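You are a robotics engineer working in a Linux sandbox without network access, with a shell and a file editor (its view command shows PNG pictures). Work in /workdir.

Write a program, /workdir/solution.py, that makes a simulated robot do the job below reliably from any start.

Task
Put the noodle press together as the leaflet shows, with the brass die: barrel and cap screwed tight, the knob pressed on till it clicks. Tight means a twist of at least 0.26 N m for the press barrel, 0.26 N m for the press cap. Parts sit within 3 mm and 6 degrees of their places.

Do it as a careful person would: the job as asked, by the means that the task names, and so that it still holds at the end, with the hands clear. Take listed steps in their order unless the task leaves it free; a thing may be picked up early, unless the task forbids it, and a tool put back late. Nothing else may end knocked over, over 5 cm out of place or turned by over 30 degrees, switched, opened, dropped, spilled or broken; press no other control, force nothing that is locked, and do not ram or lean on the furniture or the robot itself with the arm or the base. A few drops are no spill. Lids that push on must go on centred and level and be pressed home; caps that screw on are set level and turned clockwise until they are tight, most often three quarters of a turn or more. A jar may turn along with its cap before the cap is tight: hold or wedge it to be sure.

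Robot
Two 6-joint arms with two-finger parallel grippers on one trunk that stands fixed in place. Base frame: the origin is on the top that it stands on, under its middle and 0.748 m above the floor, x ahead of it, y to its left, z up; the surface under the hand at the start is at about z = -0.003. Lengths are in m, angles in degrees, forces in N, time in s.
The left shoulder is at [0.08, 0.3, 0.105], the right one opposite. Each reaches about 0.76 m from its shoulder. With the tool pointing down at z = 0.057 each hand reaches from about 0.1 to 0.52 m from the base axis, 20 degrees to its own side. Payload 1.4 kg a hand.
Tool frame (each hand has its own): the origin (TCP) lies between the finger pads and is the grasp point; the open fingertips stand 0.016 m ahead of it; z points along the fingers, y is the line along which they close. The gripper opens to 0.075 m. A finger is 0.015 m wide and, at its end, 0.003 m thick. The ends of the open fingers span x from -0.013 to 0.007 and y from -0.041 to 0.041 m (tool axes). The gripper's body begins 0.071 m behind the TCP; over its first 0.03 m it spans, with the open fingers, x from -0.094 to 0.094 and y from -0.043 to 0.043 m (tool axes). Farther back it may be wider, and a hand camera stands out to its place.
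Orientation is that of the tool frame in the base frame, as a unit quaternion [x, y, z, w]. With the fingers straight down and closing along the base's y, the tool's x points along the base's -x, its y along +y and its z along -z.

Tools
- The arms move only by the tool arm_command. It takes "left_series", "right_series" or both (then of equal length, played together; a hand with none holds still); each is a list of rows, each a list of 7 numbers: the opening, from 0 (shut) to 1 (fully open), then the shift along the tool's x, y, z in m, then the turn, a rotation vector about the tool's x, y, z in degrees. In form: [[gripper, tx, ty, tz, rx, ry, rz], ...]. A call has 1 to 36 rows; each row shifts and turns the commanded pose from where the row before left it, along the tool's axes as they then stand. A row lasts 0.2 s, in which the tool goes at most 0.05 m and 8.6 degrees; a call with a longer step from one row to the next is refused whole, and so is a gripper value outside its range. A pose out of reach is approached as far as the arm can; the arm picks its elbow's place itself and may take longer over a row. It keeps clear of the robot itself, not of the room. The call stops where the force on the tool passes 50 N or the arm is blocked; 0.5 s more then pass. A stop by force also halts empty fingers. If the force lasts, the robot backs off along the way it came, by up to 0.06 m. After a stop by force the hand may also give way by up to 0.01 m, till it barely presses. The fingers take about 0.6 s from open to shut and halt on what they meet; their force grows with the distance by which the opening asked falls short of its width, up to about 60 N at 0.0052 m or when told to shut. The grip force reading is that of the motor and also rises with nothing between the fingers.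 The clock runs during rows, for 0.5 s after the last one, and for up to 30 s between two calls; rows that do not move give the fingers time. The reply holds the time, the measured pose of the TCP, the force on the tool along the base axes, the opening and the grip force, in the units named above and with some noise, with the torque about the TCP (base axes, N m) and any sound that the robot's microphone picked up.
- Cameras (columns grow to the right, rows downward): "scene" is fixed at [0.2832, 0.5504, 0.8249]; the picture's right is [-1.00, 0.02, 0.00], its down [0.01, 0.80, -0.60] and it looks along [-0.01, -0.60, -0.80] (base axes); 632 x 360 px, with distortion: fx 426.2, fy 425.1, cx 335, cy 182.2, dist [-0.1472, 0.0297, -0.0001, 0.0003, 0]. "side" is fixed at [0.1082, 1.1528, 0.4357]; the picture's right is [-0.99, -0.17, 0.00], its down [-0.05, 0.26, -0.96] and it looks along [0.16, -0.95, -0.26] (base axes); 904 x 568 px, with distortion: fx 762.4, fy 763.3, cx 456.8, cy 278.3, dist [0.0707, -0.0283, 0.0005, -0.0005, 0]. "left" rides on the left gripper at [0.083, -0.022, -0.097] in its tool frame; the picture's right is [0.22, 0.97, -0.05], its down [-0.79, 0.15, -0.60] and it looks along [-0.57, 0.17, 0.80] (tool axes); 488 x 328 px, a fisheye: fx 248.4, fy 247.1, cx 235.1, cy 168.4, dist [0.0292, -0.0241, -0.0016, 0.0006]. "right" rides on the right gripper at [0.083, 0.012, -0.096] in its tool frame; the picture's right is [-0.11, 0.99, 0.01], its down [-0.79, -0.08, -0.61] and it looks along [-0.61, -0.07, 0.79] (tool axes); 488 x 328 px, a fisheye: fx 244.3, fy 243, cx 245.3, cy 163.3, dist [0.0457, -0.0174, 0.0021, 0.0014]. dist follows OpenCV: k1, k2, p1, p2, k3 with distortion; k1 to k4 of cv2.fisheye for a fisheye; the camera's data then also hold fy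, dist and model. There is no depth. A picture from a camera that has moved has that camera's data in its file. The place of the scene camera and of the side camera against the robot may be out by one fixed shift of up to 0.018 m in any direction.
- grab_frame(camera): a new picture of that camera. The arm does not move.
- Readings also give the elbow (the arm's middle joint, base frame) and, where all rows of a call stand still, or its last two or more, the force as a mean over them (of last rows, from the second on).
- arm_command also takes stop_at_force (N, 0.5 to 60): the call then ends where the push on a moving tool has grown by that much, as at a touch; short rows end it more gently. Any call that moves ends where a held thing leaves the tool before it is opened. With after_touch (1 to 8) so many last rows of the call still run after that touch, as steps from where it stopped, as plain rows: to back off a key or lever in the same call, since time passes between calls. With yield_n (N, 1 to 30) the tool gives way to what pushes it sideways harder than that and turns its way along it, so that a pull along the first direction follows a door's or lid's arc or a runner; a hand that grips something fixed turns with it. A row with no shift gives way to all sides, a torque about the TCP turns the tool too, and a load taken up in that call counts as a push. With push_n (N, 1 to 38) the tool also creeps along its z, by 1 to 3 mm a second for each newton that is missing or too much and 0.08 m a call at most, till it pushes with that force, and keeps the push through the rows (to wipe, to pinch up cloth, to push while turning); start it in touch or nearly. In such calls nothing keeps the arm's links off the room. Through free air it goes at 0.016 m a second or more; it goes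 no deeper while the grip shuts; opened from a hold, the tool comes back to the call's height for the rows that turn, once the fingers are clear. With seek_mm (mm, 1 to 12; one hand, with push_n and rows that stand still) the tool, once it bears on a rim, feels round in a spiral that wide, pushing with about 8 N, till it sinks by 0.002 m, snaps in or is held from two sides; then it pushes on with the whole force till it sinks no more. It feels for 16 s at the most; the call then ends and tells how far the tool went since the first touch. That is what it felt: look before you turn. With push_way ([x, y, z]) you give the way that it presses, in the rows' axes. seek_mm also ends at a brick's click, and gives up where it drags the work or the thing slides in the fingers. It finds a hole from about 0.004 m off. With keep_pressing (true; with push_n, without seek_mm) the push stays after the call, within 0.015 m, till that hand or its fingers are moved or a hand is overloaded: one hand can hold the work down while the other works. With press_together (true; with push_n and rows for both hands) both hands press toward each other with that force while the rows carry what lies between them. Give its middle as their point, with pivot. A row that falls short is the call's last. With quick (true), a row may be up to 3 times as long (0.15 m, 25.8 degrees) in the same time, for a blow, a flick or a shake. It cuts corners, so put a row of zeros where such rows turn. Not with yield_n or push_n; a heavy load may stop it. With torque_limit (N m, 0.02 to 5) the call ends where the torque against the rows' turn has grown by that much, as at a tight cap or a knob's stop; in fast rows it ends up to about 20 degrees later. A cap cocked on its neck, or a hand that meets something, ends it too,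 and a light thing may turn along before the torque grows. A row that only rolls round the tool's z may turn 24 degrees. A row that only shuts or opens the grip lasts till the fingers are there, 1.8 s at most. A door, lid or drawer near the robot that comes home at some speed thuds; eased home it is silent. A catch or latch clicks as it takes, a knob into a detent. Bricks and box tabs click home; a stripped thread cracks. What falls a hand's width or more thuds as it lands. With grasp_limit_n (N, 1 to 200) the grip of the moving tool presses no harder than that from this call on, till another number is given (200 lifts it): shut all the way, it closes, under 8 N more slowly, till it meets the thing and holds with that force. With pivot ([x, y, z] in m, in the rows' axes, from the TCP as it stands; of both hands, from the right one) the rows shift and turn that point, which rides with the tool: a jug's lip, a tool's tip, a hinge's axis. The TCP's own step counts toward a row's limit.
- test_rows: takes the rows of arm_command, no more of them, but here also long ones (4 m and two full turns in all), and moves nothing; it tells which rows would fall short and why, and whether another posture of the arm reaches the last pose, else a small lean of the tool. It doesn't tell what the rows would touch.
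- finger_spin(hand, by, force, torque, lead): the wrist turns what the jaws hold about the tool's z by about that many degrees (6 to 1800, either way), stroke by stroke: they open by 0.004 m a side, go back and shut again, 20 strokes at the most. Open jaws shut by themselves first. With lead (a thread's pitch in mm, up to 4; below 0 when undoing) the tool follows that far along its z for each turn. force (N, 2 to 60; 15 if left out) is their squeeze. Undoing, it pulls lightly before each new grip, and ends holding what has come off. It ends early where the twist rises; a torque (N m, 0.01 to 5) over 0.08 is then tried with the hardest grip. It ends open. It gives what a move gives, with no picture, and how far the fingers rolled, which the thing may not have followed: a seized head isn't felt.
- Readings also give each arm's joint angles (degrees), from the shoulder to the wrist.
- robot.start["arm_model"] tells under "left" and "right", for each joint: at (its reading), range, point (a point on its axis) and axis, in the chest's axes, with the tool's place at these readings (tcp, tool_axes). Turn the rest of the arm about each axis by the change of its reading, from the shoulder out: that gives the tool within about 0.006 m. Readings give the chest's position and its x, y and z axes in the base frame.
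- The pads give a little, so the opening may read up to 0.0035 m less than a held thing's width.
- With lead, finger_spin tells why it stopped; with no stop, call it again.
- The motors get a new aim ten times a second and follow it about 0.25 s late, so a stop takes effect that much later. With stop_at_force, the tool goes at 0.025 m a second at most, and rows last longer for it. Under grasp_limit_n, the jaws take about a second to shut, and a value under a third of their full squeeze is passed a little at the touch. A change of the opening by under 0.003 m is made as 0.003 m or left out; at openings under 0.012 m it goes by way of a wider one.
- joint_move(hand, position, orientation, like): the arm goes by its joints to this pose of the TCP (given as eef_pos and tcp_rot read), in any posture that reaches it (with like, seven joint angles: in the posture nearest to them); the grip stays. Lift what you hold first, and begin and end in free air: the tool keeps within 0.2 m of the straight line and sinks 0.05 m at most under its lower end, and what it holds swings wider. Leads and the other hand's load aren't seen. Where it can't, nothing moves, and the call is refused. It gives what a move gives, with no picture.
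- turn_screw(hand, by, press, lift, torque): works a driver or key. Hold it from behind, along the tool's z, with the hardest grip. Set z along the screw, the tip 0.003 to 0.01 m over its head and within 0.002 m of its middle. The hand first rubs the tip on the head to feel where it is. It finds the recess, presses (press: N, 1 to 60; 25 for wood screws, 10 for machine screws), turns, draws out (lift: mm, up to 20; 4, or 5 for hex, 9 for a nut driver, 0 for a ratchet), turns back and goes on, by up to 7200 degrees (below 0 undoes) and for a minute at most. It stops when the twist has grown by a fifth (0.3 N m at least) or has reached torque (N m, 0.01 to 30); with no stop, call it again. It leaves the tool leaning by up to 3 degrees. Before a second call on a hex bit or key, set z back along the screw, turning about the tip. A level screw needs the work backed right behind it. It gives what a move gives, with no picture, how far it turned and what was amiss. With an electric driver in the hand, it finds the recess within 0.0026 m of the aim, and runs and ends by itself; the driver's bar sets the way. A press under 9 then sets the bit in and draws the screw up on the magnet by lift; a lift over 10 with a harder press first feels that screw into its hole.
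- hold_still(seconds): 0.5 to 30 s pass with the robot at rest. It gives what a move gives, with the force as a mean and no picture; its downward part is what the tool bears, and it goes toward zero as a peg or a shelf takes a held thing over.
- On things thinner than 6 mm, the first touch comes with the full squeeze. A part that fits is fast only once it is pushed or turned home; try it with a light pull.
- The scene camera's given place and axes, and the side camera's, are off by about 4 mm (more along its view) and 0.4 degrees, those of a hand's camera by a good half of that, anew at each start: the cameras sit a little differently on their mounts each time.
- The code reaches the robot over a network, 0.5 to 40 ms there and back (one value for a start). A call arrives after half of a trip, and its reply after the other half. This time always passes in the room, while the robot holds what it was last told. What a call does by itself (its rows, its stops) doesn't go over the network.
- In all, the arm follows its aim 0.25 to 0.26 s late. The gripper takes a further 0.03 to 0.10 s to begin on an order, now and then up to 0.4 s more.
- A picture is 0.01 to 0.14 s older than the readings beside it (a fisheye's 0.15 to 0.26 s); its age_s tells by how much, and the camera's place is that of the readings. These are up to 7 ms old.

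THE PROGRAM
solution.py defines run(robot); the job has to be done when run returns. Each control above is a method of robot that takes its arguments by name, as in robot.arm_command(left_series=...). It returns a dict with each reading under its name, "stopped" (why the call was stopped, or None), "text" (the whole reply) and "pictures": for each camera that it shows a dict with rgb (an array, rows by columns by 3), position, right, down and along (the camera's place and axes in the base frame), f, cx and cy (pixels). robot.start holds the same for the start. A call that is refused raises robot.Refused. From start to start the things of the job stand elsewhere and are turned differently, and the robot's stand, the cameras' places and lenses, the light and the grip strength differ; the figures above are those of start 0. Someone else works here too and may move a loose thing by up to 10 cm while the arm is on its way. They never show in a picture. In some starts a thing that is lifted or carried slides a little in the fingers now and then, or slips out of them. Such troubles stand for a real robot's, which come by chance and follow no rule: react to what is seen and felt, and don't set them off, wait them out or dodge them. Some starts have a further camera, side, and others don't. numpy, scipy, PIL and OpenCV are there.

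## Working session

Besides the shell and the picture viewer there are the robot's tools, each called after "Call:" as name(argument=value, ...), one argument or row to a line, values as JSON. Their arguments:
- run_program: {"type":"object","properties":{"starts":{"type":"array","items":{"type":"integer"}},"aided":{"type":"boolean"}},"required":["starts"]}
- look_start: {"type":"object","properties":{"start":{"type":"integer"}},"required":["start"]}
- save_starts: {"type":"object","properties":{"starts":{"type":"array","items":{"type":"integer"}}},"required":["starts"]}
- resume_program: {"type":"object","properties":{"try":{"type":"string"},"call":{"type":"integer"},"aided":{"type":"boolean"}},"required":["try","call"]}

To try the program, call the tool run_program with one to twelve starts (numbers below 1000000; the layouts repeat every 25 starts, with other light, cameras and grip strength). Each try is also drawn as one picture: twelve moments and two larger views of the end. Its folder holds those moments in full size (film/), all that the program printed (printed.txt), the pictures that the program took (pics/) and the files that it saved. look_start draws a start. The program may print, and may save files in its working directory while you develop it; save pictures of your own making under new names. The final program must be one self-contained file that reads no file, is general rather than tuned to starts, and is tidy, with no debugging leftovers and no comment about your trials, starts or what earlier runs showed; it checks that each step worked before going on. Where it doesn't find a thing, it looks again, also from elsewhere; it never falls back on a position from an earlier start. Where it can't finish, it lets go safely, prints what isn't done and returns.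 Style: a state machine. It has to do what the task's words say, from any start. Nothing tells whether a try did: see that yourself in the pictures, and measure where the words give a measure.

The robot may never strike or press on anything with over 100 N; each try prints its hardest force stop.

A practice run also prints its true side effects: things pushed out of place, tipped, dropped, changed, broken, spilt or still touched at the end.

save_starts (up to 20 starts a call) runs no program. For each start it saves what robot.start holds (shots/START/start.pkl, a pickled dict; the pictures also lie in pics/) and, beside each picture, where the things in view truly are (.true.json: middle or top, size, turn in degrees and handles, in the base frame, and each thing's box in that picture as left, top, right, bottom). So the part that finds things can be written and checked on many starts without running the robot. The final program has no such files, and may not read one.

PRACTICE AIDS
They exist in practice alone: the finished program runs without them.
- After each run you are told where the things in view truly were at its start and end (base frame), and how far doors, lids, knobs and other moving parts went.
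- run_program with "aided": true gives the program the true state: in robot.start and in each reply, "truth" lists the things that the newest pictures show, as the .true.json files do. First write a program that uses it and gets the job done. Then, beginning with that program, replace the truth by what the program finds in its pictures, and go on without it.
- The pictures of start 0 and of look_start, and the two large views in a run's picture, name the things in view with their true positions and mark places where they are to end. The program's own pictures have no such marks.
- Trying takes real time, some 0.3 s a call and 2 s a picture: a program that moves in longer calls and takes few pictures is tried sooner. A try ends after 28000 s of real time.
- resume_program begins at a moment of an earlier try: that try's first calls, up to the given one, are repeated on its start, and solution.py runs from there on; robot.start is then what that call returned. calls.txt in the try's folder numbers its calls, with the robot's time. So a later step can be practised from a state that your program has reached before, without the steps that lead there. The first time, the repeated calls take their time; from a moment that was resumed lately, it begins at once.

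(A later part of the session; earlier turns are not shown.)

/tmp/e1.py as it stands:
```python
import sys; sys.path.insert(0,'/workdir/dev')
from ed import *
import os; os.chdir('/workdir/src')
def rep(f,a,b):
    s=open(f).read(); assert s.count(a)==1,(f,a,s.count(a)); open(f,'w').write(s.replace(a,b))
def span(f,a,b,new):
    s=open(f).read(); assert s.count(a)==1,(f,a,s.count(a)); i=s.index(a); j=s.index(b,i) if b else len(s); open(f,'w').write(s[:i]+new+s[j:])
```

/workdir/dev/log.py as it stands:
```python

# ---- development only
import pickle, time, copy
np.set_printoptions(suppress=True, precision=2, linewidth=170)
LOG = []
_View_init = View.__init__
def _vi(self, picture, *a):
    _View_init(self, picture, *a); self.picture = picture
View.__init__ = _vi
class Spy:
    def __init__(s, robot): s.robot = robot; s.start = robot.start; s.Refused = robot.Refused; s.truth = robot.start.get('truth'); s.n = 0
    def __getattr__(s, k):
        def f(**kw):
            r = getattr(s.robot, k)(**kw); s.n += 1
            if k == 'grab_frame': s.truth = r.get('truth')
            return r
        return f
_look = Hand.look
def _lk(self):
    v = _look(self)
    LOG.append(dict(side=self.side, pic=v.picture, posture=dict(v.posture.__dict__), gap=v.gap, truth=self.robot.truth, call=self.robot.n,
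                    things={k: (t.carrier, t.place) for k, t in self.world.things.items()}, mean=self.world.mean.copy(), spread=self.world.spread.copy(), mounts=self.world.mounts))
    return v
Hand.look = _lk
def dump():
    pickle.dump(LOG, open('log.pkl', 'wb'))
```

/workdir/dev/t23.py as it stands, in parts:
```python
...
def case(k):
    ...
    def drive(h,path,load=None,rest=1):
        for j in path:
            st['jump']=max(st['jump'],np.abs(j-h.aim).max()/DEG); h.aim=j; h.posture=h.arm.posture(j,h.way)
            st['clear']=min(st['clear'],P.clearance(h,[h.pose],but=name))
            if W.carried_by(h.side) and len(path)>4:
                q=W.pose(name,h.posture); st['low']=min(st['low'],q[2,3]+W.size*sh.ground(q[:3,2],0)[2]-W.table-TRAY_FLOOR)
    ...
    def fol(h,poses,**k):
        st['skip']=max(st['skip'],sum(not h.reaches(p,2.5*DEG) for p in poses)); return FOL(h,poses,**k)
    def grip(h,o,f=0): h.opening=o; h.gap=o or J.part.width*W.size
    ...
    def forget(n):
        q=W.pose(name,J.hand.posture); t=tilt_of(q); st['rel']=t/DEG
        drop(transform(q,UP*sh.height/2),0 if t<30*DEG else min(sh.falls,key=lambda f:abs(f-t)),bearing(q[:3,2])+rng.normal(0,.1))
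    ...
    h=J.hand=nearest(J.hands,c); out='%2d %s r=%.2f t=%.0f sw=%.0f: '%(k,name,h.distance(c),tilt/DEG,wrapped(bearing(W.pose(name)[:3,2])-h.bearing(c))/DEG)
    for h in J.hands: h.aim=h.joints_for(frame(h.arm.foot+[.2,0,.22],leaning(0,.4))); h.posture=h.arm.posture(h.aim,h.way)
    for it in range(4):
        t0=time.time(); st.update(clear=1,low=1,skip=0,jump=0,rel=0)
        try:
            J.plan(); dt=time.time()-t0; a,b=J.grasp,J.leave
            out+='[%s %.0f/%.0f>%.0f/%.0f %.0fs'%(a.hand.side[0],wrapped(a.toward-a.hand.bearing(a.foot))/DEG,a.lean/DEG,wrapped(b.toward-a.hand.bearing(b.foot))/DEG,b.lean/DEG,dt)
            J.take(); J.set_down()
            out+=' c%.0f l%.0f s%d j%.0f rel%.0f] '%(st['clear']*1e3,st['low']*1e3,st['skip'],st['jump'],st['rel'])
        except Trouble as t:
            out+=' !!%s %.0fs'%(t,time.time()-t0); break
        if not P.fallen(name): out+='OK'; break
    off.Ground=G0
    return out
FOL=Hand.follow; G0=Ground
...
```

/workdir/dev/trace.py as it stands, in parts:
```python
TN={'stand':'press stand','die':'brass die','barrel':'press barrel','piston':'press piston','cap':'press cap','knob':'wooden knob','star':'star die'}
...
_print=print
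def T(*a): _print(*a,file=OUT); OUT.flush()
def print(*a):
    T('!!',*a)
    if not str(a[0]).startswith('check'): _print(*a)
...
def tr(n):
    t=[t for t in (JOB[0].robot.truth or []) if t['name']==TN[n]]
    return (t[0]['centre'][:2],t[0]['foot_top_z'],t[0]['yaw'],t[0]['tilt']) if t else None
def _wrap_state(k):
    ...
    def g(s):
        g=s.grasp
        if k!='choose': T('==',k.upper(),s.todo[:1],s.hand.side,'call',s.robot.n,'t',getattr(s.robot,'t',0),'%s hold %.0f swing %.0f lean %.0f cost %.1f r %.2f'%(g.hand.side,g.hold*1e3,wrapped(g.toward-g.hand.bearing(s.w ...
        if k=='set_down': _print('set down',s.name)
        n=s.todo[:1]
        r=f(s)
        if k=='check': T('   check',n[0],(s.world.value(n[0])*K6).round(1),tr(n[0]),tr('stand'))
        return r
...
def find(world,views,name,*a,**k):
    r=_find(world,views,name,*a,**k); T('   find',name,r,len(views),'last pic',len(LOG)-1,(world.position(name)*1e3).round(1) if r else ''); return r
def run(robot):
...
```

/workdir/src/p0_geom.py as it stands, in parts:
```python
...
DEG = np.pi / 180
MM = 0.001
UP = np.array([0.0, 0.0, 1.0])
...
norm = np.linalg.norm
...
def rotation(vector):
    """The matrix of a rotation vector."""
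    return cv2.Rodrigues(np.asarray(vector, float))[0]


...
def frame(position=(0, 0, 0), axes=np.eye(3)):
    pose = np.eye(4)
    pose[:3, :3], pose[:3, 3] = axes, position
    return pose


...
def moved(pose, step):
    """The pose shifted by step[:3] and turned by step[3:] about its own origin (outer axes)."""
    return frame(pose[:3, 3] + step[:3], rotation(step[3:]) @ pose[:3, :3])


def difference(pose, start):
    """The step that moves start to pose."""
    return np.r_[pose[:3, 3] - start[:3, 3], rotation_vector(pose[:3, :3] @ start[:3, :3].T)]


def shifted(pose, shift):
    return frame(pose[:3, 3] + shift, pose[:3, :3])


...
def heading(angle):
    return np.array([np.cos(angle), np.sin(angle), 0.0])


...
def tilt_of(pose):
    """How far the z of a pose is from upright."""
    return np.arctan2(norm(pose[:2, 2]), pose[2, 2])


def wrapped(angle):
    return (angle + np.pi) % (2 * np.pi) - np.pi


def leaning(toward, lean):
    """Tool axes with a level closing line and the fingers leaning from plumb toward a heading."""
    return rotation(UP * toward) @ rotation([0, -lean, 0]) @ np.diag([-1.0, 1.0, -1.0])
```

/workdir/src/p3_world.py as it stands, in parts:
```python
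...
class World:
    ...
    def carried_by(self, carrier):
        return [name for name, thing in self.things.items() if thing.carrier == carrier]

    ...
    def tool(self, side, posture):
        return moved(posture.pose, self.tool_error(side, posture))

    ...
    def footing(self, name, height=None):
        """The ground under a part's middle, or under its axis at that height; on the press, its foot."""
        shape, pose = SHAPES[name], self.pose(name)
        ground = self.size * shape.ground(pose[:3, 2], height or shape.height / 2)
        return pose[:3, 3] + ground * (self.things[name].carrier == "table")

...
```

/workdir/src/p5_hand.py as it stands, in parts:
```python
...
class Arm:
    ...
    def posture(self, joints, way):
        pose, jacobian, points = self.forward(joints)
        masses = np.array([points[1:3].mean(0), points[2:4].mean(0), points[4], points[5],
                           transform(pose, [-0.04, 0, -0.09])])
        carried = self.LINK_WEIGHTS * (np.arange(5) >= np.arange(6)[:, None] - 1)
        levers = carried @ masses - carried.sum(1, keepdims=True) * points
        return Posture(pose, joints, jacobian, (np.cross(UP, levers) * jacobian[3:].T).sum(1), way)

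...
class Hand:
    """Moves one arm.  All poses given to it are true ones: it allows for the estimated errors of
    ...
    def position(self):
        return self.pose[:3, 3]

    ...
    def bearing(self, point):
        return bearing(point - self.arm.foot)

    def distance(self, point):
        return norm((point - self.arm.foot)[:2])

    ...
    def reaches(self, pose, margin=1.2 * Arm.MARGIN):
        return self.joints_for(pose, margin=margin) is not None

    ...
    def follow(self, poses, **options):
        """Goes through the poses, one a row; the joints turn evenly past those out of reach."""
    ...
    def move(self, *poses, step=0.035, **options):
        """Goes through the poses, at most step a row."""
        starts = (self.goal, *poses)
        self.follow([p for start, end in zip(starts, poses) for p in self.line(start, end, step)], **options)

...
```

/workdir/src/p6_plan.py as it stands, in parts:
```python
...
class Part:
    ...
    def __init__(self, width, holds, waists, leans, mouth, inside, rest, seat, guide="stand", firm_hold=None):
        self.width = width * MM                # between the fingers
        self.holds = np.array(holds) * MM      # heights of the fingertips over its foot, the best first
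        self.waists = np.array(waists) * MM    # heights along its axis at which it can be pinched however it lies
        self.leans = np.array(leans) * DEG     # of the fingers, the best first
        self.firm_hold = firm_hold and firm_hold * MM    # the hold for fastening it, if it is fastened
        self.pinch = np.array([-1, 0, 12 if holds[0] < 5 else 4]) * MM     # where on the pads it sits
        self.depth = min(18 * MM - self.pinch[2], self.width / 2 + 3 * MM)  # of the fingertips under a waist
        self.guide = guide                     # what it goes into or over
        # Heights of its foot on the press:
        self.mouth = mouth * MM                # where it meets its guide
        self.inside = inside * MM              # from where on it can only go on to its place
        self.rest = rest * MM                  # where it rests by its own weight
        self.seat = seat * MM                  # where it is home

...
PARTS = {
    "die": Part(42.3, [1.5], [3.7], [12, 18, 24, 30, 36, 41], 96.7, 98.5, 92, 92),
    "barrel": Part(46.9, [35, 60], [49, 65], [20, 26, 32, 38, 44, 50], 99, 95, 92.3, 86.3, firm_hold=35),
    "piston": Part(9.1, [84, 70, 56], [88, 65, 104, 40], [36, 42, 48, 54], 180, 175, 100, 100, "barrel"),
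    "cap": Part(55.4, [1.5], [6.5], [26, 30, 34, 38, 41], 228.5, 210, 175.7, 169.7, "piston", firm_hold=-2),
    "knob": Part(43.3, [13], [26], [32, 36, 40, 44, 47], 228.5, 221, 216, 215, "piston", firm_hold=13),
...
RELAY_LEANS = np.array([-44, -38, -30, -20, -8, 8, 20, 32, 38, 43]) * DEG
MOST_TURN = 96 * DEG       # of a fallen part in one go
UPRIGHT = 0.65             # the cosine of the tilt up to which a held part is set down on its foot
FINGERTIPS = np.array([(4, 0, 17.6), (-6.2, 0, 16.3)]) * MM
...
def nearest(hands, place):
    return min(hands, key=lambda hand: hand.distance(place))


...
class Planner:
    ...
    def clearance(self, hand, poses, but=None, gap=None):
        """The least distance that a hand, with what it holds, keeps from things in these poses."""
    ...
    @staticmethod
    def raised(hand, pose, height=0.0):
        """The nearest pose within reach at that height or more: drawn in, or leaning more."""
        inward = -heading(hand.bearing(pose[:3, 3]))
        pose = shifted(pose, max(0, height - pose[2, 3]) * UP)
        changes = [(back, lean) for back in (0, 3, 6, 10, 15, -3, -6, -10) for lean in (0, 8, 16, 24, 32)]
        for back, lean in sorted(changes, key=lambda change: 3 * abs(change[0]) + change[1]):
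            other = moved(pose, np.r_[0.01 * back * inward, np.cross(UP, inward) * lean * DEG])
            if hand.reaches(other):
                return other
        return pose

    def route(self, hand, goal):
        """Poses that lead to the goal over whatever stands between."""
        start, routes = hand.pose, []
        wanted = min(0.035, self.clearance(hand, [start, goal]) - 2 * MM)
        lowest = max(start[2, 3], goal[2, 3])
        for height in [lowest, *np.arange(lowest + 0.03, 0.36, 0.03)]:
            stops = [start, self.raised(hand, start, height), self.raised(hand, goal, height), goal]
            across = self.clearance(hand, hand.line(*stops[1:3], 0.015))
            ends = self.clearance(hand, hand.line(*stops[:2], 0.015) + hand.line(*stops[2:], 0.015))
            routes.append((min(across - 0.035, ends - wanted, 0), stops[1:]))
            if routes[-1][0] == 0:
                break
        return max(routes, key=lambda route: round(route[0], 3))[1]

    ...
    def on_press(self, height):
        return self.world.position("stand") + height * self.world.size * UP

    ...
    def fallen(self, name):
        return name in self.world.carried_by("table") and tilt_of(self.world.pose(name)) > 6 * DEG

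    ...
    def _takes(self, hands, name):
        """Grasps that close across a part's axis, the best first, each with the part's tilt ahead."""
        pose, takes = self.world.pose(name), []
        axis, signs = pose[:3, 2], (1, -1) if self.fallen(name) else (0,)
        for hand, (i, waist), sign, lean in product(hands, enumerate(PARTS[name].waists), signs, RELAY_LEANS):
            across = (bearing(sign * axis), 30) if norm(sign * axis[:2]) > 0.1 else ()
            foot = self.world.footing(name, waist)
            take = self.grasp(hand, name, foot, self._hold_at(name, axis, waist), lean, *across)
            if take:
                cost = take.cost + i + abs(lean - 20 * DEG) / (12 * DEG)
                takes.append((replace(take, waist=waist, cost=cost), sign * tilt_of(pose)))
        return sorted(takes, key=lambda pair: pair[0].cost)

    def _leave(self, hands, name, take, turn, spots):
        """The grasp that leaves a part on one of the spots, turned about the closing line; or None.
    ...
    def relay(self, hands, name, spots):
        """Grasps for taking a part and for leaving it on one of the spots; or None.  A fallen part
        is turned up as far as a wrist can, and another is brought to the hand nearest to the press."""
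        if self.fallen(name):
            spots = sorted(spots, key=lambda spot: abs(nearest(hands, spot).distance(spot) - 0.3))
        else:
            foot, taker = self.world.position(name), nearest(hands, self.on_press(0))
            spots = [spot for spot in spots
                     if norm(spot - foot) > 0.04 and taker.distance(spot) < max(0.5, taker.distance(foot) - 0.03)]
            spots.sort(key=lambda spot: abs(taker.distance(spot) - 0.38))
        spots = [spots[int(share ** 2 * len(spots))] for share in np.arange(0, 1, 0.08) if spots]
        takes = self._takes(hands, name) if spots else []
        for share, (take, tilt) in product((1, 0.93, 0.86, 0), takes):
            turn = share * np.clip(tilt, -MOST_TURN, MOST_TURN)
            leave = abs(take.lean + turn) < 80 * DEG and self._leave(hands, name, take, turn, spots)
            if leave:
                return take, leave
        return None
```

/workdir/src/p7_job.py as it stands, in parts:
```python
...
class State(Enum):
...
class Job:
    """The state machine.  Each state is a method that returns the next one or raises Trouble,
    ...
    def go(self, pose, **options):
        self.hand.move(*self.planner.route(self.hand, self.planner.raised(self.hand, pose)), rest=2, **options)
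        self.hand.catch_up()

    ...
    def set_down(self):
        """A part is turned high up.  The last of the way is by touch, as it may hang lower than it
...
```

```bash
cd /workdir && cat > /tmp/e4.py <<'E'
exec(open('/tmp/e1.py').read())
rep('p6_plan.py','''        self.pinch = np.array([-1, 0, 12 if holds[0] < 5 else 4]) * MM     # where on the pads it sits
        self.depth = min(18 * MM - self.pinch[2], self.width / 2 + 3 * MM)  # of the fingertips under a waist
''','''        flat = holds[0] < 5
        self.pinch = np.array([-1, 0, 12 if flat else 4]) * MM                # where on the pads it sits
        self.depth = min(18 * MM - self.pinch[2], self.width / 2 + 3 * MM)    # of the fingertips under a waist
        self.safe_tilt = (36 if flat else 13) * DEG                           # from which it settles on its foot
''')
span('p6_plan.py','        takes = self._takes(hands, name) if spots','',"""        best, least = None, np.inf
        for take, tilt in self._takes(hands, name) if spots else []:
            most, spare = (96 * DEG, 8 * DEG) if abs(tilt) > 120 * DEG else (abs(tilt), PARTS[name].safe_tilt)
            for turn, cost in ((most, 0), (most - spare / 2, 1), (most - spare, 3), (0, 15)):
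                turn, cost = np.sign(tilt) * max(turn, 0), cost + take.cost
                if cost < least and abs(take.lean + turn) < 80 * DEG:
                    leave = self._leave(hands, name, take, turn, spots)
                    if leave and cost + leave.cost < least:
                        best, least = (take, leave), cost + leave.cost
        return best


""")
rep('p6_plan.py','MOST_TURN = 96 * DEG       # of a fallen part in one go\n','')
rep('p6_plan.py','abs(lean - 20 * DEG) / (12 * DEG)','abs(lean - 20 * DEG) / (30 * DEG)')
span('p6_plan.py','    def raised(','    def route(','''    def raised(hand, pose, height=0.0):
        """The nearest pose within reach at that height or more: drawn in, leaning more outward,
        or else turned toward the wrist's easiest posture."""
        ahead = hand.bearing(pose[:3, 3])
        inward = -heading(ahead)
        pose = shifted(pose, max(0, height - pose[2, 3]) * UP)
        changes = sorted(product((0, 3, 6, 10, 15, -3, -6, -10), (0, 8, 16, 24, 32)), key=lambda c: 3 * abs(c[0]) + c[1])
        steps = [np.r_[0.01 * back * inward, np.cross(UP, inward) * lean * DEG] for back, lean in changes]
        easing = difference(frame(pose[:3, 3], leaning(ahead, 40 * DEG)), pose)
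        others = (moved(pose, step) for step in [*steps[:9], *np.outer(np.linspace(0.1, 1, 10), easing), *steps[9:]])
        return next(filter(hand.reaches, others), pose)

''')
E
python3 /tmp/e4.py; cd dev; python3 - <<'E'
s=open('t23.py').read()
s=s.replace("""        st['skip']=max(st['skip'],sum(not h.reaches(p,2.5*DEG) for p in poses)); return FOL(h,poses,**k)""","""        st['poses']=poses; return FOL(h,poses,**k)""")
s=s.replace("""        for j in path:
""","""        for j,want in zip(path,st['poses']):
            if len(path)>4: st['skip']=max(st['skip'],1e3*norm(W.tool(h.side,h.arm.posture(j,h.way))[:3,3]-want[:3,3]))
""")
s=s.replace("""            st['clear']=min(st['clear'],P.clearance(h,[h.pose],but=name))
""","""            c=P.clearance(h,[h.pose],but=name)
            if c<st['clear']: st['clear']=c; st['where']='%s%.0f'%('h' if W.carried_by(h.side) else 'e',h.position[2]*1e3)
""").replace("c%.0f l%.0f","c%.0f%s l%.0f").replace("st['clear']*1e3,","st['clear']*1e3,st['where'],")
open('t23.py','w').write(s)
E
timeout 570 python3 t23.py "range(50)"
```

```text
 0 die r=0.23 t=180 sw=-35: [l 30/38>-105/-54 3s c-1h33 l44 s9 j12 rel88] [l 76/8>90/8 2s c6e83 l39 s0 j8 rel90] [l -83/8>-90/-46 2s c-2e55 l38 s0 j9 rel36] [l -55/38>-75/-34 6s c-10e55 l40 s0 j12 rel18] OK
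 1 die r=0.29 t=90 sw=66: [l 96/-38>-15/34 2s c10h21 l45 s0 j6 rel11] OK
 2 die r=0.25 t=180 sw=-127: [l -30/43>105/-53 3s c1h34 l44 s5 j10 rel84] [l 113/-30>90/-30 2s c10h46 l39 s0 j6 rel90] [l 103/8>90/-46 3s c1h29 l38 s0 j7 rel36] [l -85/-30>30/42 5s c7e57 l35 s0 j13 rel18] OK
 3 die r=0.47 t=90 sw=34: [l 34/8>-90/8 1s c8e88 l45 s0 j8 rel90] [l -91/-38>-30/34 6s c14e37 l45 s0 j8 rel11] OK
 4 die r=0.33 t=90 sw=-147: [l 33/38>0/-16 5s c0h43 l36 s0 j8 rel36] [l 15/38>0/-16 4s c11h31 l36 s0 j8 rel36] [l 11/38>0/-16 4s c11h31 l36 s0 j9 rel36] [l 16/38>0/-16 5s c11h31 l36 s0 j9 rel36] 
 5 die r=0.15 t=90 sw=44: [l 44/-20>-30/34 1s c30h48 l33 s0 j5 rel36] [l -29/20>-90/20 1s c15e57 l39 s0 j9 rel90] [l -93/20>-90/20 2s c25e40 l1000 s0 j9 rel90] [l -94/20>-90/20 2s c24e40 l1000 s0 j10 rel90] 
 6 die r=0.44 t=90 sw=-36: [l 114/-20>90/-20 1s c8e33 l39 s2 j7 rel90] [l -91/-30>15/42 6s c9e33 l43 s0 j7 rel18] OK
 7 die r=0.23 t=90 sw=87: [l 102/-30>-45/42 3s c17e31 l43 s0 j6 rel18] OK
 8 die r=0.38 t=90 sw=-21: [l -21/-8>-15/46 2s c4h46 l40 s0 j9 rel36] [l -31/-8>-15/46 2s c8e37 l30 s0 j9 rel36] [l -36/-8>-15/46 2s c8e37 l39 s0 j9 rel36] [l -40/-8>-15/46 2s c8e37 l39 s0 j9 rel36] 
 9 die r=0.21 t=90 sw=-88: [l -88/-30>-30/42 4s c17h19 l35 s0 j6 rel18] OK
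10 barrel r=0.27 t=95 sw=-157: [l -127/-30>0/58 24s c2h55 l42 s8 j7 rel0] OK
12 barrel r=0.38 t=180 sw=113: [l 0/43>-105/-53 7s c16h43 l43 s13 j9 rel84] [l 83/-38>-45/57 17s c7h56 l35 s0 j6 rel0] OK
13 barrel r=0.56 t=95 sw=29: [l 28/32>90/32 2s c-4e65 l43 s4 j11 rel95] [l 92/-38>0/57 23s c24e34 l43 s5 j8 rel0] OK
14 barrel r=0.53 t=180 sw=-116: [l 0/43>-105/-53 6s c-18h58 l43 s26 j11 rel84] [l 97/-30>0/58 18s c4h57 l45 s25 j6 rel0] OK
15 barrel r=0.26 t=95 sw=-67: [l -66/20>90/20 4s c0h45 l45 s0 j9 rel95] [l 95/-38>0/50 19s c13h56 l45 s2 j8 rel0] OK
16 barrel r=0.44 t=95 sw=-177: [l 3/43>-90/-39 21s c19h51 l43 s0 j10 rel0] OK
17 barrel r=0.40 t=95 sw=63: [l 91/-30>-60/65 12s c0h37 l43 s2 j6 rel0] OK
18 barrel r=0.55 t=180 sw=28: [l 0/43>105/-49 9s c11h59 l43 s32 j12 rel88] [l -100/-20>0/62 5s c12h61 l44 s14 j10 rel14] OK
19 barrel r=0.36 t=95 sw=101: [l 100/-38>0/57 27s c10h50 l43 s5 j7 rel0] OK
20 piston r=0.36 t=98 sw=178: [l -110/-30>30/68 66s c7h30 l44 s10 j7 rel0] OK
22 piston r=0.29 t=98 sw=-106: [r -101/-30>15/68 19s c26h95 l44 s3 j6 rel0] OK
23 piston r=0.45 t=98 sw=-71: [r -122/-30>15/68 36s c11h71 l42 s19 j10 rel0] OK
24 piston r=0.49 t=98 sw=170: [l -113/-30>0/68 35s c-5h32 l44 s5 j7 rel0] OK
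25 piston r=0.39 t=98 sw=131: [r 128/-30>0/68 20s c-13h33 l44 s0 j7 rel0] OK
26 piston r=0.41 t=98 sw=-96: [l -96/-30>0/61 24s c-1h30 l44 s1 j8 rel0] OK
27 piston r=0.55 t=98 sw=100: [r 118/-30>30/55 9s c-9h31 l42 s26 j8 rel13] OK
28 piston r=0.36 t=98 sw=-75: [r -70/-20>-30/78 5s c-10h32 l34 s0 j7 rel0] OK
29 piston r=0.39 t=98 sw=136: [r 118/-20>-15/71 19s c-5h26 l44 s1 j9 rel0] OK
30 cap r=0.32 t=90 sw=-81: [r -82/-30>15/42 6s c11h25 l35 s0 j6 rel18] OK
32 cap r=0.40 t=180 sw=-116: [r -15/43>-105/-53 4s c-8h37 l43 s9 j8 rel84] [r 64/-20>15/34 3s c3h29 l39 s0 j7 rel22] OK
33 cap r=0.38 t=180 sw=-78: [l 0/38>-105/-54 5s c8h40 l43 s15 j8 rel88] [l 81/-8>30/46 3s c13e43 l44 s0 j7 rel36] [l 30/-8>30/46 7s c15h33 l39 s0 j12 rel36] [l 34/-8>30/46 8s c15h33 l39 s0 j12 rel36] 
34 cap r=0.26 t=180 sw=150: [r 30/43>-105/-53 4s c20h40 l43 s12 j9 rel84] [r 74/-30>0/42 9s c23e62 l35 s0 j6 rel18] OK
35 cap r=0.33 t=180 sw=-6: [r -15/43>-105/-53 4s c-19h38 l43 s4 j8 rel84] [r 75/-30>15/42 3s c34h30 l38 s0 j6 rel18] OK
36 cap r=0.28 t=90 sw=-161: [r 19/43>75/-29 4s c2h14 l27 s0 j8 rel0] OK
37 cap r=0.37 t=90 sw=107: [r 107/-38>0/34 5s c5e47 l45 s9 j6 rel11] OK
38 cap r=0.37 t=180 sw=-69: [r 0/43>-105/-49 5s c12h40 l44 s8 j9 rel88] [r 83/-30>15/42 8s c24e62 l44 s0 j6 rel18] OK
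39 cap r=0.31 t=180 sw=-151: [r 60/43>-105/-53 6s c-20h31 l44 s10 j11 rel84] [r 77/-30>-30/42 6s c19h22 l35 s0 j6 rel18] OK
40 knob r=0.21 t=180 sw=-66: [r 30/43>90/-45 2s c4e19 l45 s0 j12 rel92] [r -95/-44>0/46 6s c27e64 l44 s3 j6 rel0] OK
42 knob r=0.22 t=180 sw=32: [r -45/43>90/-45 3s c12e22 l44 s0 j14 rel92] [r -97/-44>0/46 5s c21h34 l43 s0 j6 rel0] OK
43 knob r=0.43 t=180 sw=-167: [r 0/43>90/-45 3s c22e21 l44 s0 j10 rel92] [r 81/43>90/-40 8s c24e28 l43 s0 j10 rel0] OK
44 knob r=0.37 t=180 sw=107: [r -75/43>-90/-45 5s c4h29 l44 s0 j7 rel92] [l 15/43>90/-34 9s c14h32 l44 s0 j8 rel0] OK
45 knob r=0.17 t=65 sw=179: [r -31/8>-90/-50 2s c5h36 l42 s0 j7 rel0] OK
46 knob r=0.18 t=180 sw=63: [l 45/43>90/-45 4s c3h24 l45 s0 j17 rel92] [l -82/-38>30/45 11s c8h25 l36 s0 j6 rel0] OK
47 knob r=0.24 t=180 sw=-1: [r -30/43>105/-49 5s c13e13 l43 s17 j10 rel88] [r 71/43>90/-40 10s c19h26 l44 s0 j11 rel0] OK
48 knob r=0.23 t=180 sw=-33: [r 0/43>-90/-45 3s c5h29 l44 s0 j8 rel92] [r 69/-30>-15/47 9s c22h33 l37 s0 j6 rel13] OK
49 knob r=0.24 t=90 sw=-118: [r -116/-44>-15/46 4s c19h28 l44 s0 j6 rel0] OK
```

```bash
cd /workdir && cat > /tmp/e5.py <<'E'
exec(open('/tmp/e1.py').read())
rep('p6_plan.py','(36 if flat else 13)','(28 if flat else 13)')
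span('p6_plan.py','''        if self.fallen(name):
            spots = sorted''','        spots = [spots[int','''        foot, taker = self.world.footing(name), nearest(hands, self.on_press(0))
        spots = [spot for spot in spots if norm(spot - foot) > 0.04]
        if self.fallen(name):
            spots.sort(key=lambda spot: abs(nearest(hands, spot).distance(spot) - 0.3))
        else:
            spots = [spot for spot in spots if taker.distance(spot) < max(0.5, taker.distance(foot) - 0.03)]
            spots.sort(key=lambda spot: abs(taker.distance(spot) - 0.38))
''')
E
python3 /tmp/e5.py; cat > dev/drop1.py <<'E'
RNG=None; DROPPED=set()
def _carry(s):
    global RNG
    if RNG is None: RNG=np.random.default_rng(int(abs(s.robot.start['left_eef_pos'][0])*1e4+abs(s.robot.start['pictures']['left']['f'])*1e3))
    name,h=s.name,s.hand
    if name in DROPPED:
        print('RECOVERED',name,tr(name),'troubles',s.troubles); s.onward=State.SET_DOWN; s.set_down(); nxt(s); return State.CHOOSE
    DROPPED.add(name)
    p=h.position; b=h.bearing(p); r=np.clip(h.distance(p),.36,.5); p=h.arm.foot+r*heading(b)
    up=frame(p+.17*UP,leaning(b,88*DEG)); s.go(up)
    inv=name in('die','cap','knob') and RNG.random()<.7
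    roll=(112 if inv else RNG.uniform(40,90))*RNG.choice([-1,1])*DEG
    q=up@frame(axes=rotation(UP*roll)); h.move(q)
    q=shifted(q,-UP*(.09 if inv else .06)); h.move(q)
    h.grip(Hand.OPEN); h.follow([h.goal]*8)
    s.forget(name); h.move(shifted(q,UP*.09),up)
    print('DROP',name,inv)
    return State.CHOOSE
def nxt(s):
    s.todo.pop(0); s.troubles=0; s.grounds=[]; s.planner.missing.clear()
Job.carry=_carry
_fin=Job.finish
def _fin2(s):
    if s.todo:
        print('GAVE UP',s.name); nxt(s); return State.CHOOSE
    return _fin(s)
Job.finish=_fin2
E
python3 - <<'E'
s=open('/workdir/dev/trace.py').read()
s=s.replace("""(world.position(name)*1e3).round(1) if r else ''); return r""","""((world.footing(name)*1e3).round(1),round(tilt_of(world.pose(name))/DEG)) if r else '',([(t['centre'],t['tilt']) for e in LOG[-len(views):] for t in e['truth'] or [] if t['name']==TN[name]] or [None])[-1]); return r""")
s=s.replace("""        if k=='set_down': _print('set down',s.name)""","""        if k=='set_down': _print('set down',s.name); T('   leave',s.leave.foot,'swing %.0f lean %.0f cost %.1f'%(wrapped(s.leave.toward-s.hand.bearing(s.leave.foot))/DEG,s.leave.lean/DEG,s.leave.cost))""")
open('/workdir/dev/trace.py','w').write(s)
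E
./build.sh dev/log.py dev/trace.py dev/drop1.py
```

```text
(no output)
```

Call:
run_program(
  starts=[0,3,6,9],
  aided=true,
)

```text
start 0: the program ran to its end; ended at 1074 s after 785 calls; force stops 0; side effects: none; picture: runs/030_start0/film.png
truly, at the start (base frame, m): press stand middle [0.387, 0.027, 0.044], turned -3.0 degrees; brass die middle [0.268, 0.261, 0.005], turned -5.0 degrees; press piston middle [0.384, -0.203, 0.064], turned 63.0 degrees; press barrel middle [0.404, 0.291, 0.046], turned -70.0 degrees; press cap middle [0.218, -0.188, 0.011], turned 75.0 degrees; wooden knob middle [0.287, -0.322, 0.02], turned 139.0 degrees; blue tray middle [0.361, 0.317, 0.003], turned -95.0 degrees; blue tray middle [0.327, -0.284, 0.003], turned -92.0 degrees; star die middle [0.294, 0.363, 0.005], turned 175.0 degrees; noodle press leaflet middle [0.64, 0.081, 0.13], turned -96.0 degrees
truly, at the end (base frame, m): press stand middle [0.389, 0.021, 0.044], turned -2.0 degrees; brass die middle [0.339, 0.233, 0.005], turned 43.0 degrees; press piston middle [0.391, -0.275, 0.064], turned -169.0 degrees; press barrel middle [0.366, 0.234, 0.05], turned -51.0 degrees; press cap middle [0.225, -0.191, 0.011], turned 75.0 degrees; wooden knob middle [0.293, -0.322, 0.02], turned 138.0 degrees; star die middle [0.294, 0.363, 0.005], turned 175.0 degrees; blue tray middle [0.328, -0.283, 0.003], turned -92.0 degrees; blue tray middle [0.361, 0.317, 0.003], turned -95.0 degrees
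DROP die False
PLAN: no hand gets at the die
set down die
TAKE: the fingers meet something beside the die
RECOVERED die ([0.442, 0.232], [0.019, 0.027], 49.0, 0) troubles 2.5
set down die
CARRY: left hand out of reach, approached as far as the arm can: row 1 (row 1: the arm can't take that pose from this posture; short by 0.0 m and 5.0 degrees)
set down barrel
PLAN: the barrel is not where it was
SEARCH: the barrel has strayed far and needs a closer look
TAKE: the fingers have missed the barrel
set down barrel
TAKE: the fingers meet something beside the barrel
set down barrel
RECOVERED barrel ([0.351, 0.232], [0.02, 0.121], -53.0, 8) troubles 6.5
set down barrel
DROP piston False
set down piston
RECOVERED piston ([0.378, -0.276], [0.023, 0.149], -169.0, 0) troubles 0.5
set down piston
CARRY: the right hand cannot reach its goal
set down cap
RECOVERED cap ([0.222, -0.185], [0.023, 0.044], 74.0, 0) troubles 1.5
set down cap
CARRY: the right hand cannot reach its goal
set down knob
RECOVERED knob ([0.294, -0.318], [0.025, 0.062], 138.0, 1) troubles 1.5
set down knob
The press is together.

start 3: the program ran to its end; ended at 1098 s after 747 calls; force stops 0; side effects: none; picture: runs/030_start3/film.png
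truly, at the start (base frame, m): press stand middle [0.364, 0.054, 0.048], turned -44.0 degrees; brass die middle [0.253, 0.327, 0.006], turned 132.0 degrees; press piston middle [0.371, -0.205, 0.069], turned 10.0 degrees; press barrel middle [0.387, 0.372, 0.05], turned -115.0 degrees; press cap middle [0.208, -0.157, 0.013], turned 145.0 degrees; wooden knob middle [0.232, -0.274, 0.022], turned -125.0 degrees; blue tray middle [0.307, -0.249, 0.004], turned -89.0 degrees; blue tray middle [0.34, 0.405, 0.004], turned -101.0 degrees; star die middle [0.279, 0.458, 0.006], turned 169.0 degrees; noodle press leaflet middle [0.638, 0.023, 0.131], turned -92.0 degrees
truly, at the end (base frame, m): press stand middle [0.364, 0.054, 0.048], turned -44.0 degrees; brass die middle [0.253, 0.324, 0.006], turned 140.0 degrees; press piston middle [0.328, -0.136, 0.069], turned 0.0 degrees; press barrel middle [0.359, 0.359, 0.05], turned -104.0 degrees; press cap middle [0.21, -0.164, 0.013], turned 141.0 degrees; wooden knob middle [0.29, -0.174, 0.022], turned -47.0 degrees; star die middle [0.28, 0.458, 0.006], turned 169.0 degrees; blue tray middle [0.341, 0.405, 0.004], turned -101.0 degrees; blue tray middle [0.307, -0.249, 0.004], turned -89.0 degrees
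CARRY: the left hand cannot reach its goal
set down die
RECOVERED die ([0.256, 0.325], [0.025, 0.033], 140.0, 0) troubles 1.5
set down die
DROP barrel False
SEARCH: the barrel has strayed far and needs a closer look
set down barrel
RECOVERED barrel ([0.357, 0.36], [0.023, 0.119], -103.0, 0) troubles 1.5
set down barrel
DROP piston False
TAKE: the fingers meet something beside the piston
TAKE: the fingers meet something beside the piston
set down piston
SET_DOWN: the piston has slipped out of the fingers
set down piston
RECOVERED piston ([0.32, -0.142], [0.022, 0.155], 0.0, 1) troubles 3.5
set down piston
CARRY: the left hand cannot reach its goal
set down cap
RECOVERED cap ([0.206, -0.16], [0.019, 0.041], 141.0, 1) troubles 1.5
set down cap
set down knob
CARRY: the right hand cannot reach its goal
set down knob
RECOVERED knob ([0.288, -0.175], [0.027, 0.066], -47.0, 1) troubles 2.0
set down knob
The press is together.

start 6: the program ran to its end; ended at 1750 s after 1157 calls; force stops 0; side effects: none; picture: runs/030_start6/film.png
truly, at the start (base frame, m): press stand middle [0.299, 0.289, 0.043], turned -167.0 degrees; brass die middle [0.152, 0.498, 0.005], turned -75.0 degrees; press piston middle [0.338, 0.071, 0.063], turned -161.0 degrees; press barrel middle [0.261, 0.568, 0.046], turned -35.0 degrees; press cap middle [0.181, 0.106, 0.011], turned -89.0 degrees; wooden knob middle [0.25, 0.082, 0.019], turned 154.0 degrees; noodle press leaflet middle [0.525, 0.338, 0.13], turned -84.0 degrees; blue tray middle [0.26, 0.005, 0.003], turned -85.0 degrees; blue tray middle [0.219, 0.588, 0.003], turned -91.0 degrees; star die middle [0.149, 0.629, 0.005], turned 179.0 degrees
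truly, at the end (base frame, m): press stand middle [0.299, 0.291, 0.043], turned -166.0 degrees; brass die middle [0.161, 0.516, 0.005], turned -76.0 degrees; press piston middle [0.308, 0.12, 0.063], turned -155.0 degrees; press barrel middle [0.207, 0.569, 0.046], turned -80.0 degrees; press cap middle [0.182, -0.017, 0.011], turned -16.0 degrees; wooden knob middle [0.26, 0.087, 0.019], turned 154.0 degrees; blue tray middle [0.219, 0.589, 0.003], turned -91.0 degrees; star die middle [0.15, 0.629, 0.005], turned 179.0 degrees; noodle press leaflet middle [0.525, 0.338, 0.13], turned -84.0 degrees
CARRY: the die has slipped out of the fingers
RECOVERED die ([0.16, 0.516], [0.024, 0.032], -76.0, 0) troubles 1
set down die
DROP barrel False
SEARCH: the barrel has strayed far and needs a closer look
set down barrel
set down barrel
RECOVERED barrel ([0.207, 0.569], [0.022, 0.111], -80.0, 0) troubles 2.0
set down barrel
DROP piston False
TAKE: the fingers meet something beside the piston
set down piston
TAKE: the piston has slid in the fingers
set down piston
TAKE: the piston has slid in the fingers
set down piston
RECOVERED piston ([0.296, 0.117], [0.022, 0.146], -155.0, 0) troubles 4.5
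set down piston
DROP cap False
SEARCH: the cap has strayed far and needs a closer look
set down cap
set down cap
set down cap
set down cap
SET_DOWN: the cap has slipped out of the fingers
set down cap
set down cap
set down cap
set down cap
SET_DOWN: right hand out of reach, approached as far as the arm can: row 6 (row 6: the arm would meet the robot's body; short by 0.012 m and 0.0 degrees)
CHOOSE: right hand out of reach, approached as far as the arm can: row 5 (row 5: the arm would meet the robot's body; short by 0.013 m and 0.0 degrees)
RECOVERED cap ([0.18, -0.013], [0.022, 0.042], -15.0, 0) troubles 7.0
set down cap
CARRY: the left hand cannot reach its goal
set down knob
RECOVERED knob ([0.259, 0.086], [0.022, 0.059], 154.0, 0) troubles 1.5
set down knob
The press is together.

start 9: the program ran to its end; ended at 754 s after 587 calls; force stops 0; side effects: none; picture: runs/030_start9/film.png
truly, at the start (base frame, m): press stand middle [0.434, 0.226, 0.047], turned -30.0 degrees; brass die middle [0.387, 0.48, 0.005], turned -19.0 degrees; press piston middle [0.401, 0.061, 0.067], turned 101.0 degrees; press barrel middle [0.484, 0.499, 0.049], turned -103.0 degrees; press cap middle [0.274, 0.059, 0.012], turned 19.0 degrees; wooden knob middle [0.337, -0.055, 0.02], turned -137.0 degrees; star die middle [0.379, 0.593, 0.005], turned 166.0 degrees; blue tray middle [0.438, 0.537, 0.003], turned -104.0 degrees; blue tray middle [0.323, -0.018, 0.003], turned -96.0 degrees
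truly, at the end (base frame, m): press stand middle [0.434, 0.226, 0.047], turned -30.0 degrees; brass die middle [0.364, 0.507, 0.005], turned 132.0 degrees; press piston middle [0.407, 0.056, 0.067], turned 99.0 degrees; press barrel middle [0.321, 0.56, 0.049], turned -161.0 degrees; press cap middle [0.279, 0.05, 0.012], turned 19.0 degrees; wooden knob middle [0.339, -0.06, 0.02], turned -136.0 degrees; blue tray middle [0.438, 0.538, 0.003], turned -104.0 degrees
DROP die False
TAKE: the die is not where it was
RECOVERED die ([0.359, 0.51], [0.021, 0.029], 143.0, 0) troubles 1
set down die
DROP barrel False
set down barrel
RECOVERED barrel ([0.321, 0.56], [0.019, 0.115], -160.0, 1) troubles 0.5
set down barrel
CARRY: the left hand cannot reach its goal
set down piston
TAKE: the piston has slid in the fingers
set down piston
RECOVERED piston ([0.403, 0.059], [0.021, 0.153], 99.0, 1) troubles 3.0
set down piston
CARRY: the left hand cannot reach its goal
set down cap
RECOVERED cap ([0.277, 0.053], [0.023, 0.044], 19.0, 0) troubles 1.5
set down cap
CARRY: the left hand cannot reach its goal
set down knob
RECOVERED knob ([0.339, -0.06], [0.019, 0.058], -136.0, 0) troubles 1.5
set down knob
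The press is together.
```

```bash
cd /workdir && G='^==|^!!|STOP|HEARD|find|lower|gap|leave'; grep -E "$G" runs/030_start0/trace.txt | sed -n 8,120p | cut -c1-200
```

```text
== PLAN ['die'] right call 31 t 38.2 
== TAKE ['die'] left call 34 t 64.4 left hold 2 swing 30 lean 12 cost 1.0 r 0.22
   lower False [-115.8  242.3    3.7   -0.    -0. ] miss [ 0.1 -0.2  0.  -0.4 -0.1  0.3] [ 0.1 -0.1  2. ]
   gap 41.0 size 0.971
!! DROP die False
== SEARCH ['die'] left call 63 t 101.8 
   find die True 3 last pic 21 (array([489.1, 284.4,   5.7]), 0) ([0.484, 0.295, 0.005], 0)
== PLAN ['die'] left call 69 t 111.3 
!! PLAN: no hand gets at the die
== PLAN ['die'] left call 71 t 120.6 
== TAKE ['die'] left call 73 t 124.4 left hold 2 swing -60 lean 20 cost 7.0 r 0.43
   lower False [105.8 276.4   3.9  -0.   -0. ] miss [ 0.   0.3 -0.   0.2 -0.2 -0.2] [-0.5 -0.2  1.6]
   gap 41.0 size 0.969
== SET_DOWN ['die'] left call 96 t 149.2 
   leave [0.44 0.22 0.01] swing 90 lean 20 cost 7.4
   lower True [ 58.9 212.5  15.1   0.5  -1. ] miss [  1.2  -2.4 -20.7  -1.   -0.5  -0. ] [ 1.6 -2.2  9.9]
== PLAN ['die'] left call 117 t 180.4 
== TAKE ['die'] left call 119 t 183.7 left hold 2 swing 90 lean 18 cost 7.7 r 0.39
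   lower True [ 59.9 211.3   3.7   0.   -0. ] miss [  1.6  -5.  -11.4  -1.8  -0.6   0.3] [ 4.8 -2.4 10.2]
!! TAKE: the fingers meet something beside the die
== PLAN ['die'] left call 136 t 205.5 
== TAKE ['die'] left call 138 t 210.8 left hold 2 swing 30 lean 12 cost 4.3 r 0.39
   lower False [ 60.2 211.    3.6  -0.   -0. ] miss [ 0.2 -0.1 -0.6 -0.4  0.1  0.2] [-1.2  0.3  1.7]
   gap 41.0 size 0.967
!! RECOVERED die ([0.442, 0.232], [0.019, 0.027], 49.0, 0) troubles 2.5
== SET_DOWN ['die'] left call 160 t 233.6 
   leave [0.44 0.22 0.01] swing 30 lean 12 cost 4.3
   lower True [ 59.9 211.2   3.7  -0.1   0.1] miss [-0.  -0.1 -9.6  0.1  0.1  0.1] [ 3.6 -0.9  9.3]
== PLAN ['barrel'] left call 178 t 249.6 
== TAKE ['barrel'] left call 180 t 253.7 left hold 35 swing 0 lean 20 cost 0.0 r 0.33
   lower False [  9.9 287.1   4.2   0.    0. ] miss [ 0.1 -0.3 -0.5  0.   0.1 -0.1] [ 0.8 -0.1  2.1]
   gap 45.2 size 0.967
!! CARRY: left hand out of reach, approached as far as the arm can: row 1 (row 1: the arm can't take that pose from this posture; short by 0.0 m and 5.0 degrees)
== SET_DOWN ['barrel'] left call 208 t 287.3 
   leave [0.39 0.3  0.01] swing 0 lean 20 cost 0.0
   HEARD thud, thud [-4.1  0.  -5.1]
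   lower False [  9.3 285.9  -4.1  -0.1  -0.3] miss [ 1.1  0.2 -1.7 -0.3  0.1  0.5] [-0.7  0.   2.9]
== PLAN ['barrel'] left call 238 t 320.9 
!! PLAN: the barrel is not where it was
== SEARCH ['barrel'] left call 240 t 324.9 
   find barrel True 3 last pic 49 (array([297. , 101.5,   1.8]), 94) ([0.298, 0.105, 0.023], 94)
!! SEARCH: the barrel has strayed far and needs a closer look
== SEARCH ['barrel'] left call 246 t 333.2 
   find barrel True 3 last pic 52 (array([297.3, 100.5,   0.7]), 94) ([0.298, 0.105, 0.023], 94)
== PLAN ['barrel'] left call 252 t 353.9 
== TAKE ['barrel'] left call 254 t 370.4 left hold 12 swing -114 lean -20 cost 5.2 r 0.29
   lower False [-133.6   68.1   29.1   54.6   17. ] miss [ 0.2 -0.4  0.1  0.1 -0.   0.4] [-1.1  1.1  2.1]
   gap 53.4 size 0.967
!! TAKE: the fingers have missed the barrel
== PLAN ['barrel'] left call 279 t 397.5 
== TAKE ['barrel'] left call 281 t 404.1 left hold 12 swing 34 lean 32 cost 6.0 r 0.29
   lower False [-123.1   77.2   29.3   55.8   12.6] miss [ 0.  -0.2  2.1 -1.3  0.1 -0.5] [0.4 1.8 4.3]
   gap 44.9 size 0.967
== SET_DOWN ['barrel'] left call 304 t 427.6 
   leave [0.35 0.39 0.01] swing 90 lean 32 cost 0.0
   lower True [-22.3 328.9  35.8 -17.1  54.6] miss [  0.1  -0.4 -11.1   0.3  -0.2   0.2] [0.5 0.5 5.7]
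== SEARCH ['barrel'] left call 330 t 463.6 
   find barrel True 3 last pic 66 (array([355.8, 383.2,   3.9]), 94) ([0.349, 0.39, 0.027], 94)
== PLAN ['barrel'] left call 336 t 473.7 
== TAKE ['barrel'] left call 338 t 487.5 left hold 12 swing 101 lean -44 cost 2.1 r 0.31
   lower True [-15.  332.5  34.4 -18.7  54. ] miss [-0.4 -0.1 -8.4  0.6  0.4 -0.5] [2.  0.7 6.6]
!! TAKE: the fingers meet something beside the barrel
== PLAN ['barrel'] left call 358 t 520.0 
== TAKE ['barrel'] left call 360 t 524.7 left hold 12 swing 131 lean -38 cost 4.9 r 0.31
   lower False [  2.6 335.9  34.1 -35.2  45. ] miss [ 0.2 -0.7 -0.5  0.7 -0.7 -0.5] [-0.9  0.3  1.6]
   gap 46.0 size 0.968
== SET_DOWN ['barrel'] left call 383 t 571.7 
   leave [0.35 0.23 0.01] swing 0 lean 56 cost 0.0
   lower True [-31.3 217.1  11.   -1.3   0.1] miss [ -2.4   0.9 -14.5   0.1   1.3   0. ] [-1.   0.9  2.1]
== PLAN ['barrel'] left call 410 t 609.2 
== TAKE ['barrel'] left call 413 t 614.2 left hold 35 swing 0 lean 20 cost 0.0 r 0.30
   lower False [-35.4 216.8   6.7   0.    0. ] miss [-0.6  0.3 -0.   0.1  0.   0.4] [0.5 0.4 2.9]
   gap 46.0 size 0.968
!! RECOVERED barrel ([0.351, 0.232], [0.02, 0.121], -53.0, 8) troubles 6.5
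== SET_DOWN ['barrel'] left call 435 t 635.1 
   leave [0.35 0.23 0.01] swing 0 lean 20 cost 0.0
   lower True [-17.9 213.6   6.5  -1.6   1.6] miss [ -7.7   1.9 -10.1   1.6   1.6   0.1] [ 2.2 -1.   9.6]
== PLAN ['piston'] left call 455 t 653.1 
== TAKE ['piston'] right call 458 t 661.0 right hold 84 swing 0 lean 42 cost 1.0 r 0.33
   lower False [  -7.8 -237.4    4.    -0.    -0. ] miss [ 0.  -0.1  0.  -0.3  0.2  0.2] [-0.4  0.6  1.7]
   gap 9.0 size 0.968
!! DROP piston False
== SEARCH ['piston'] right call 487 t 697.9 
   find piston True 3 last pic 90 (array([ 417.1, -226. ,   -0.1]), 99) ([0.423, -0.219, 0.013], 98)
== PLAN ['piston'] right call 494 t 709.0 
== TAKE ['piston'] right call 496 t 721.4 right hold 2 swing -134 lean -20 cost 8.9 r 0.42
   lower False [  88.  -222.2   24.5  -49.3  -28.3] miss [ 0.5 -1.  -0.7 -0.3  0.1 -0.1] [-1.1  0.1  1.5]
   gap 9.0 size 0.969
== SET_DOWN ['piston'] right call 518 t 761.2 
   leave [ 0.36 -0.28  0.  ] swing 0 lean 73 cost 0.3
   lower True [ -15.3 -311.2    4.5   -0.7   -0.1] miss [ -1.2  -0.1 -11.6  -0.1   0.7   0.2] [-1.6  0.1  2. ]
== PLAN ['piston'] right call 546 t 798.6 
== TAKE ['piston'] right call 548 t 803.1 right hold 84 swing 0 lean 42 cost 1.0 r 0.31
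   lower False [ -15.2 -310.9    2.9   -0.     0. ] miss [ 0.4  0.8 -1.  -0.1  0.1 -0.1] [0.6 0.4 1.9]
   gap 9.0 size 0.969
!! RECOVERED piston ([0.378, -0.276], [0.023, 0.149], -169.0, 0) troubles 0.5
== SET_DOWN ['piston'] right call 570 t 825.6 
   leave [ 0.37 -0.28  0.  ] swing 0 lean 42 cost 1.0
   lower True [  -5.2 -310.6    2.7   -1.1   -0.1] miss [-5.9 -0.4 -9.5 -0.1  1.1 -0. ] [-0.8 -0.6  7.5]
== PLAN ['cap'] right call 590 t 843.6 
== TAKE ['cap'] right call 592 t 846.8 right hold 2 swing -45 lean 34 cost 5.7 r 0.19
   lower False [-177.  -217.2    4.2   -0.     0. ] miss [-0.9  0.1 -0.6  0.   0.2 -0. ] [-0.7  0.4  2.2]
   gap 53.8 size 0.968
!! CARRY: the right hand cannot reach its goal
== SET_DOWN ['cap'] right call 616 t 876.3 
   leave [ 0.21 -0.19  0.  ] swing -45 lean 34 cost 5.7
   lower True [-174.3 -217.6    3.9   -1.3   -0.1] miss [-3.2  0.1 -9.8 -0.1  1.3  0.2] [-1.   1.6  7. ]
== PLAN ['cap'] right call 643 t 911.1 
== TAKE ['cap'] right call 645 t 916.1 right hold 2 swing -75 lean 34 cost 5.8 r 0.19
   lower False [-174.4 -216.8    4.4   -0.     0. ] miss [-0.5 -1.3  0.3  0.6 -0.2 -0.1] [0.  0.9 2. ]
   gap 54.2 size 0.968
!! RECOVERED cap ([0.222, -0.185], [0.023, 0.044], 74.0, 0) troubles 1.5
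== SET_DOWN ['cap'] right call 667 t 939.1 
```

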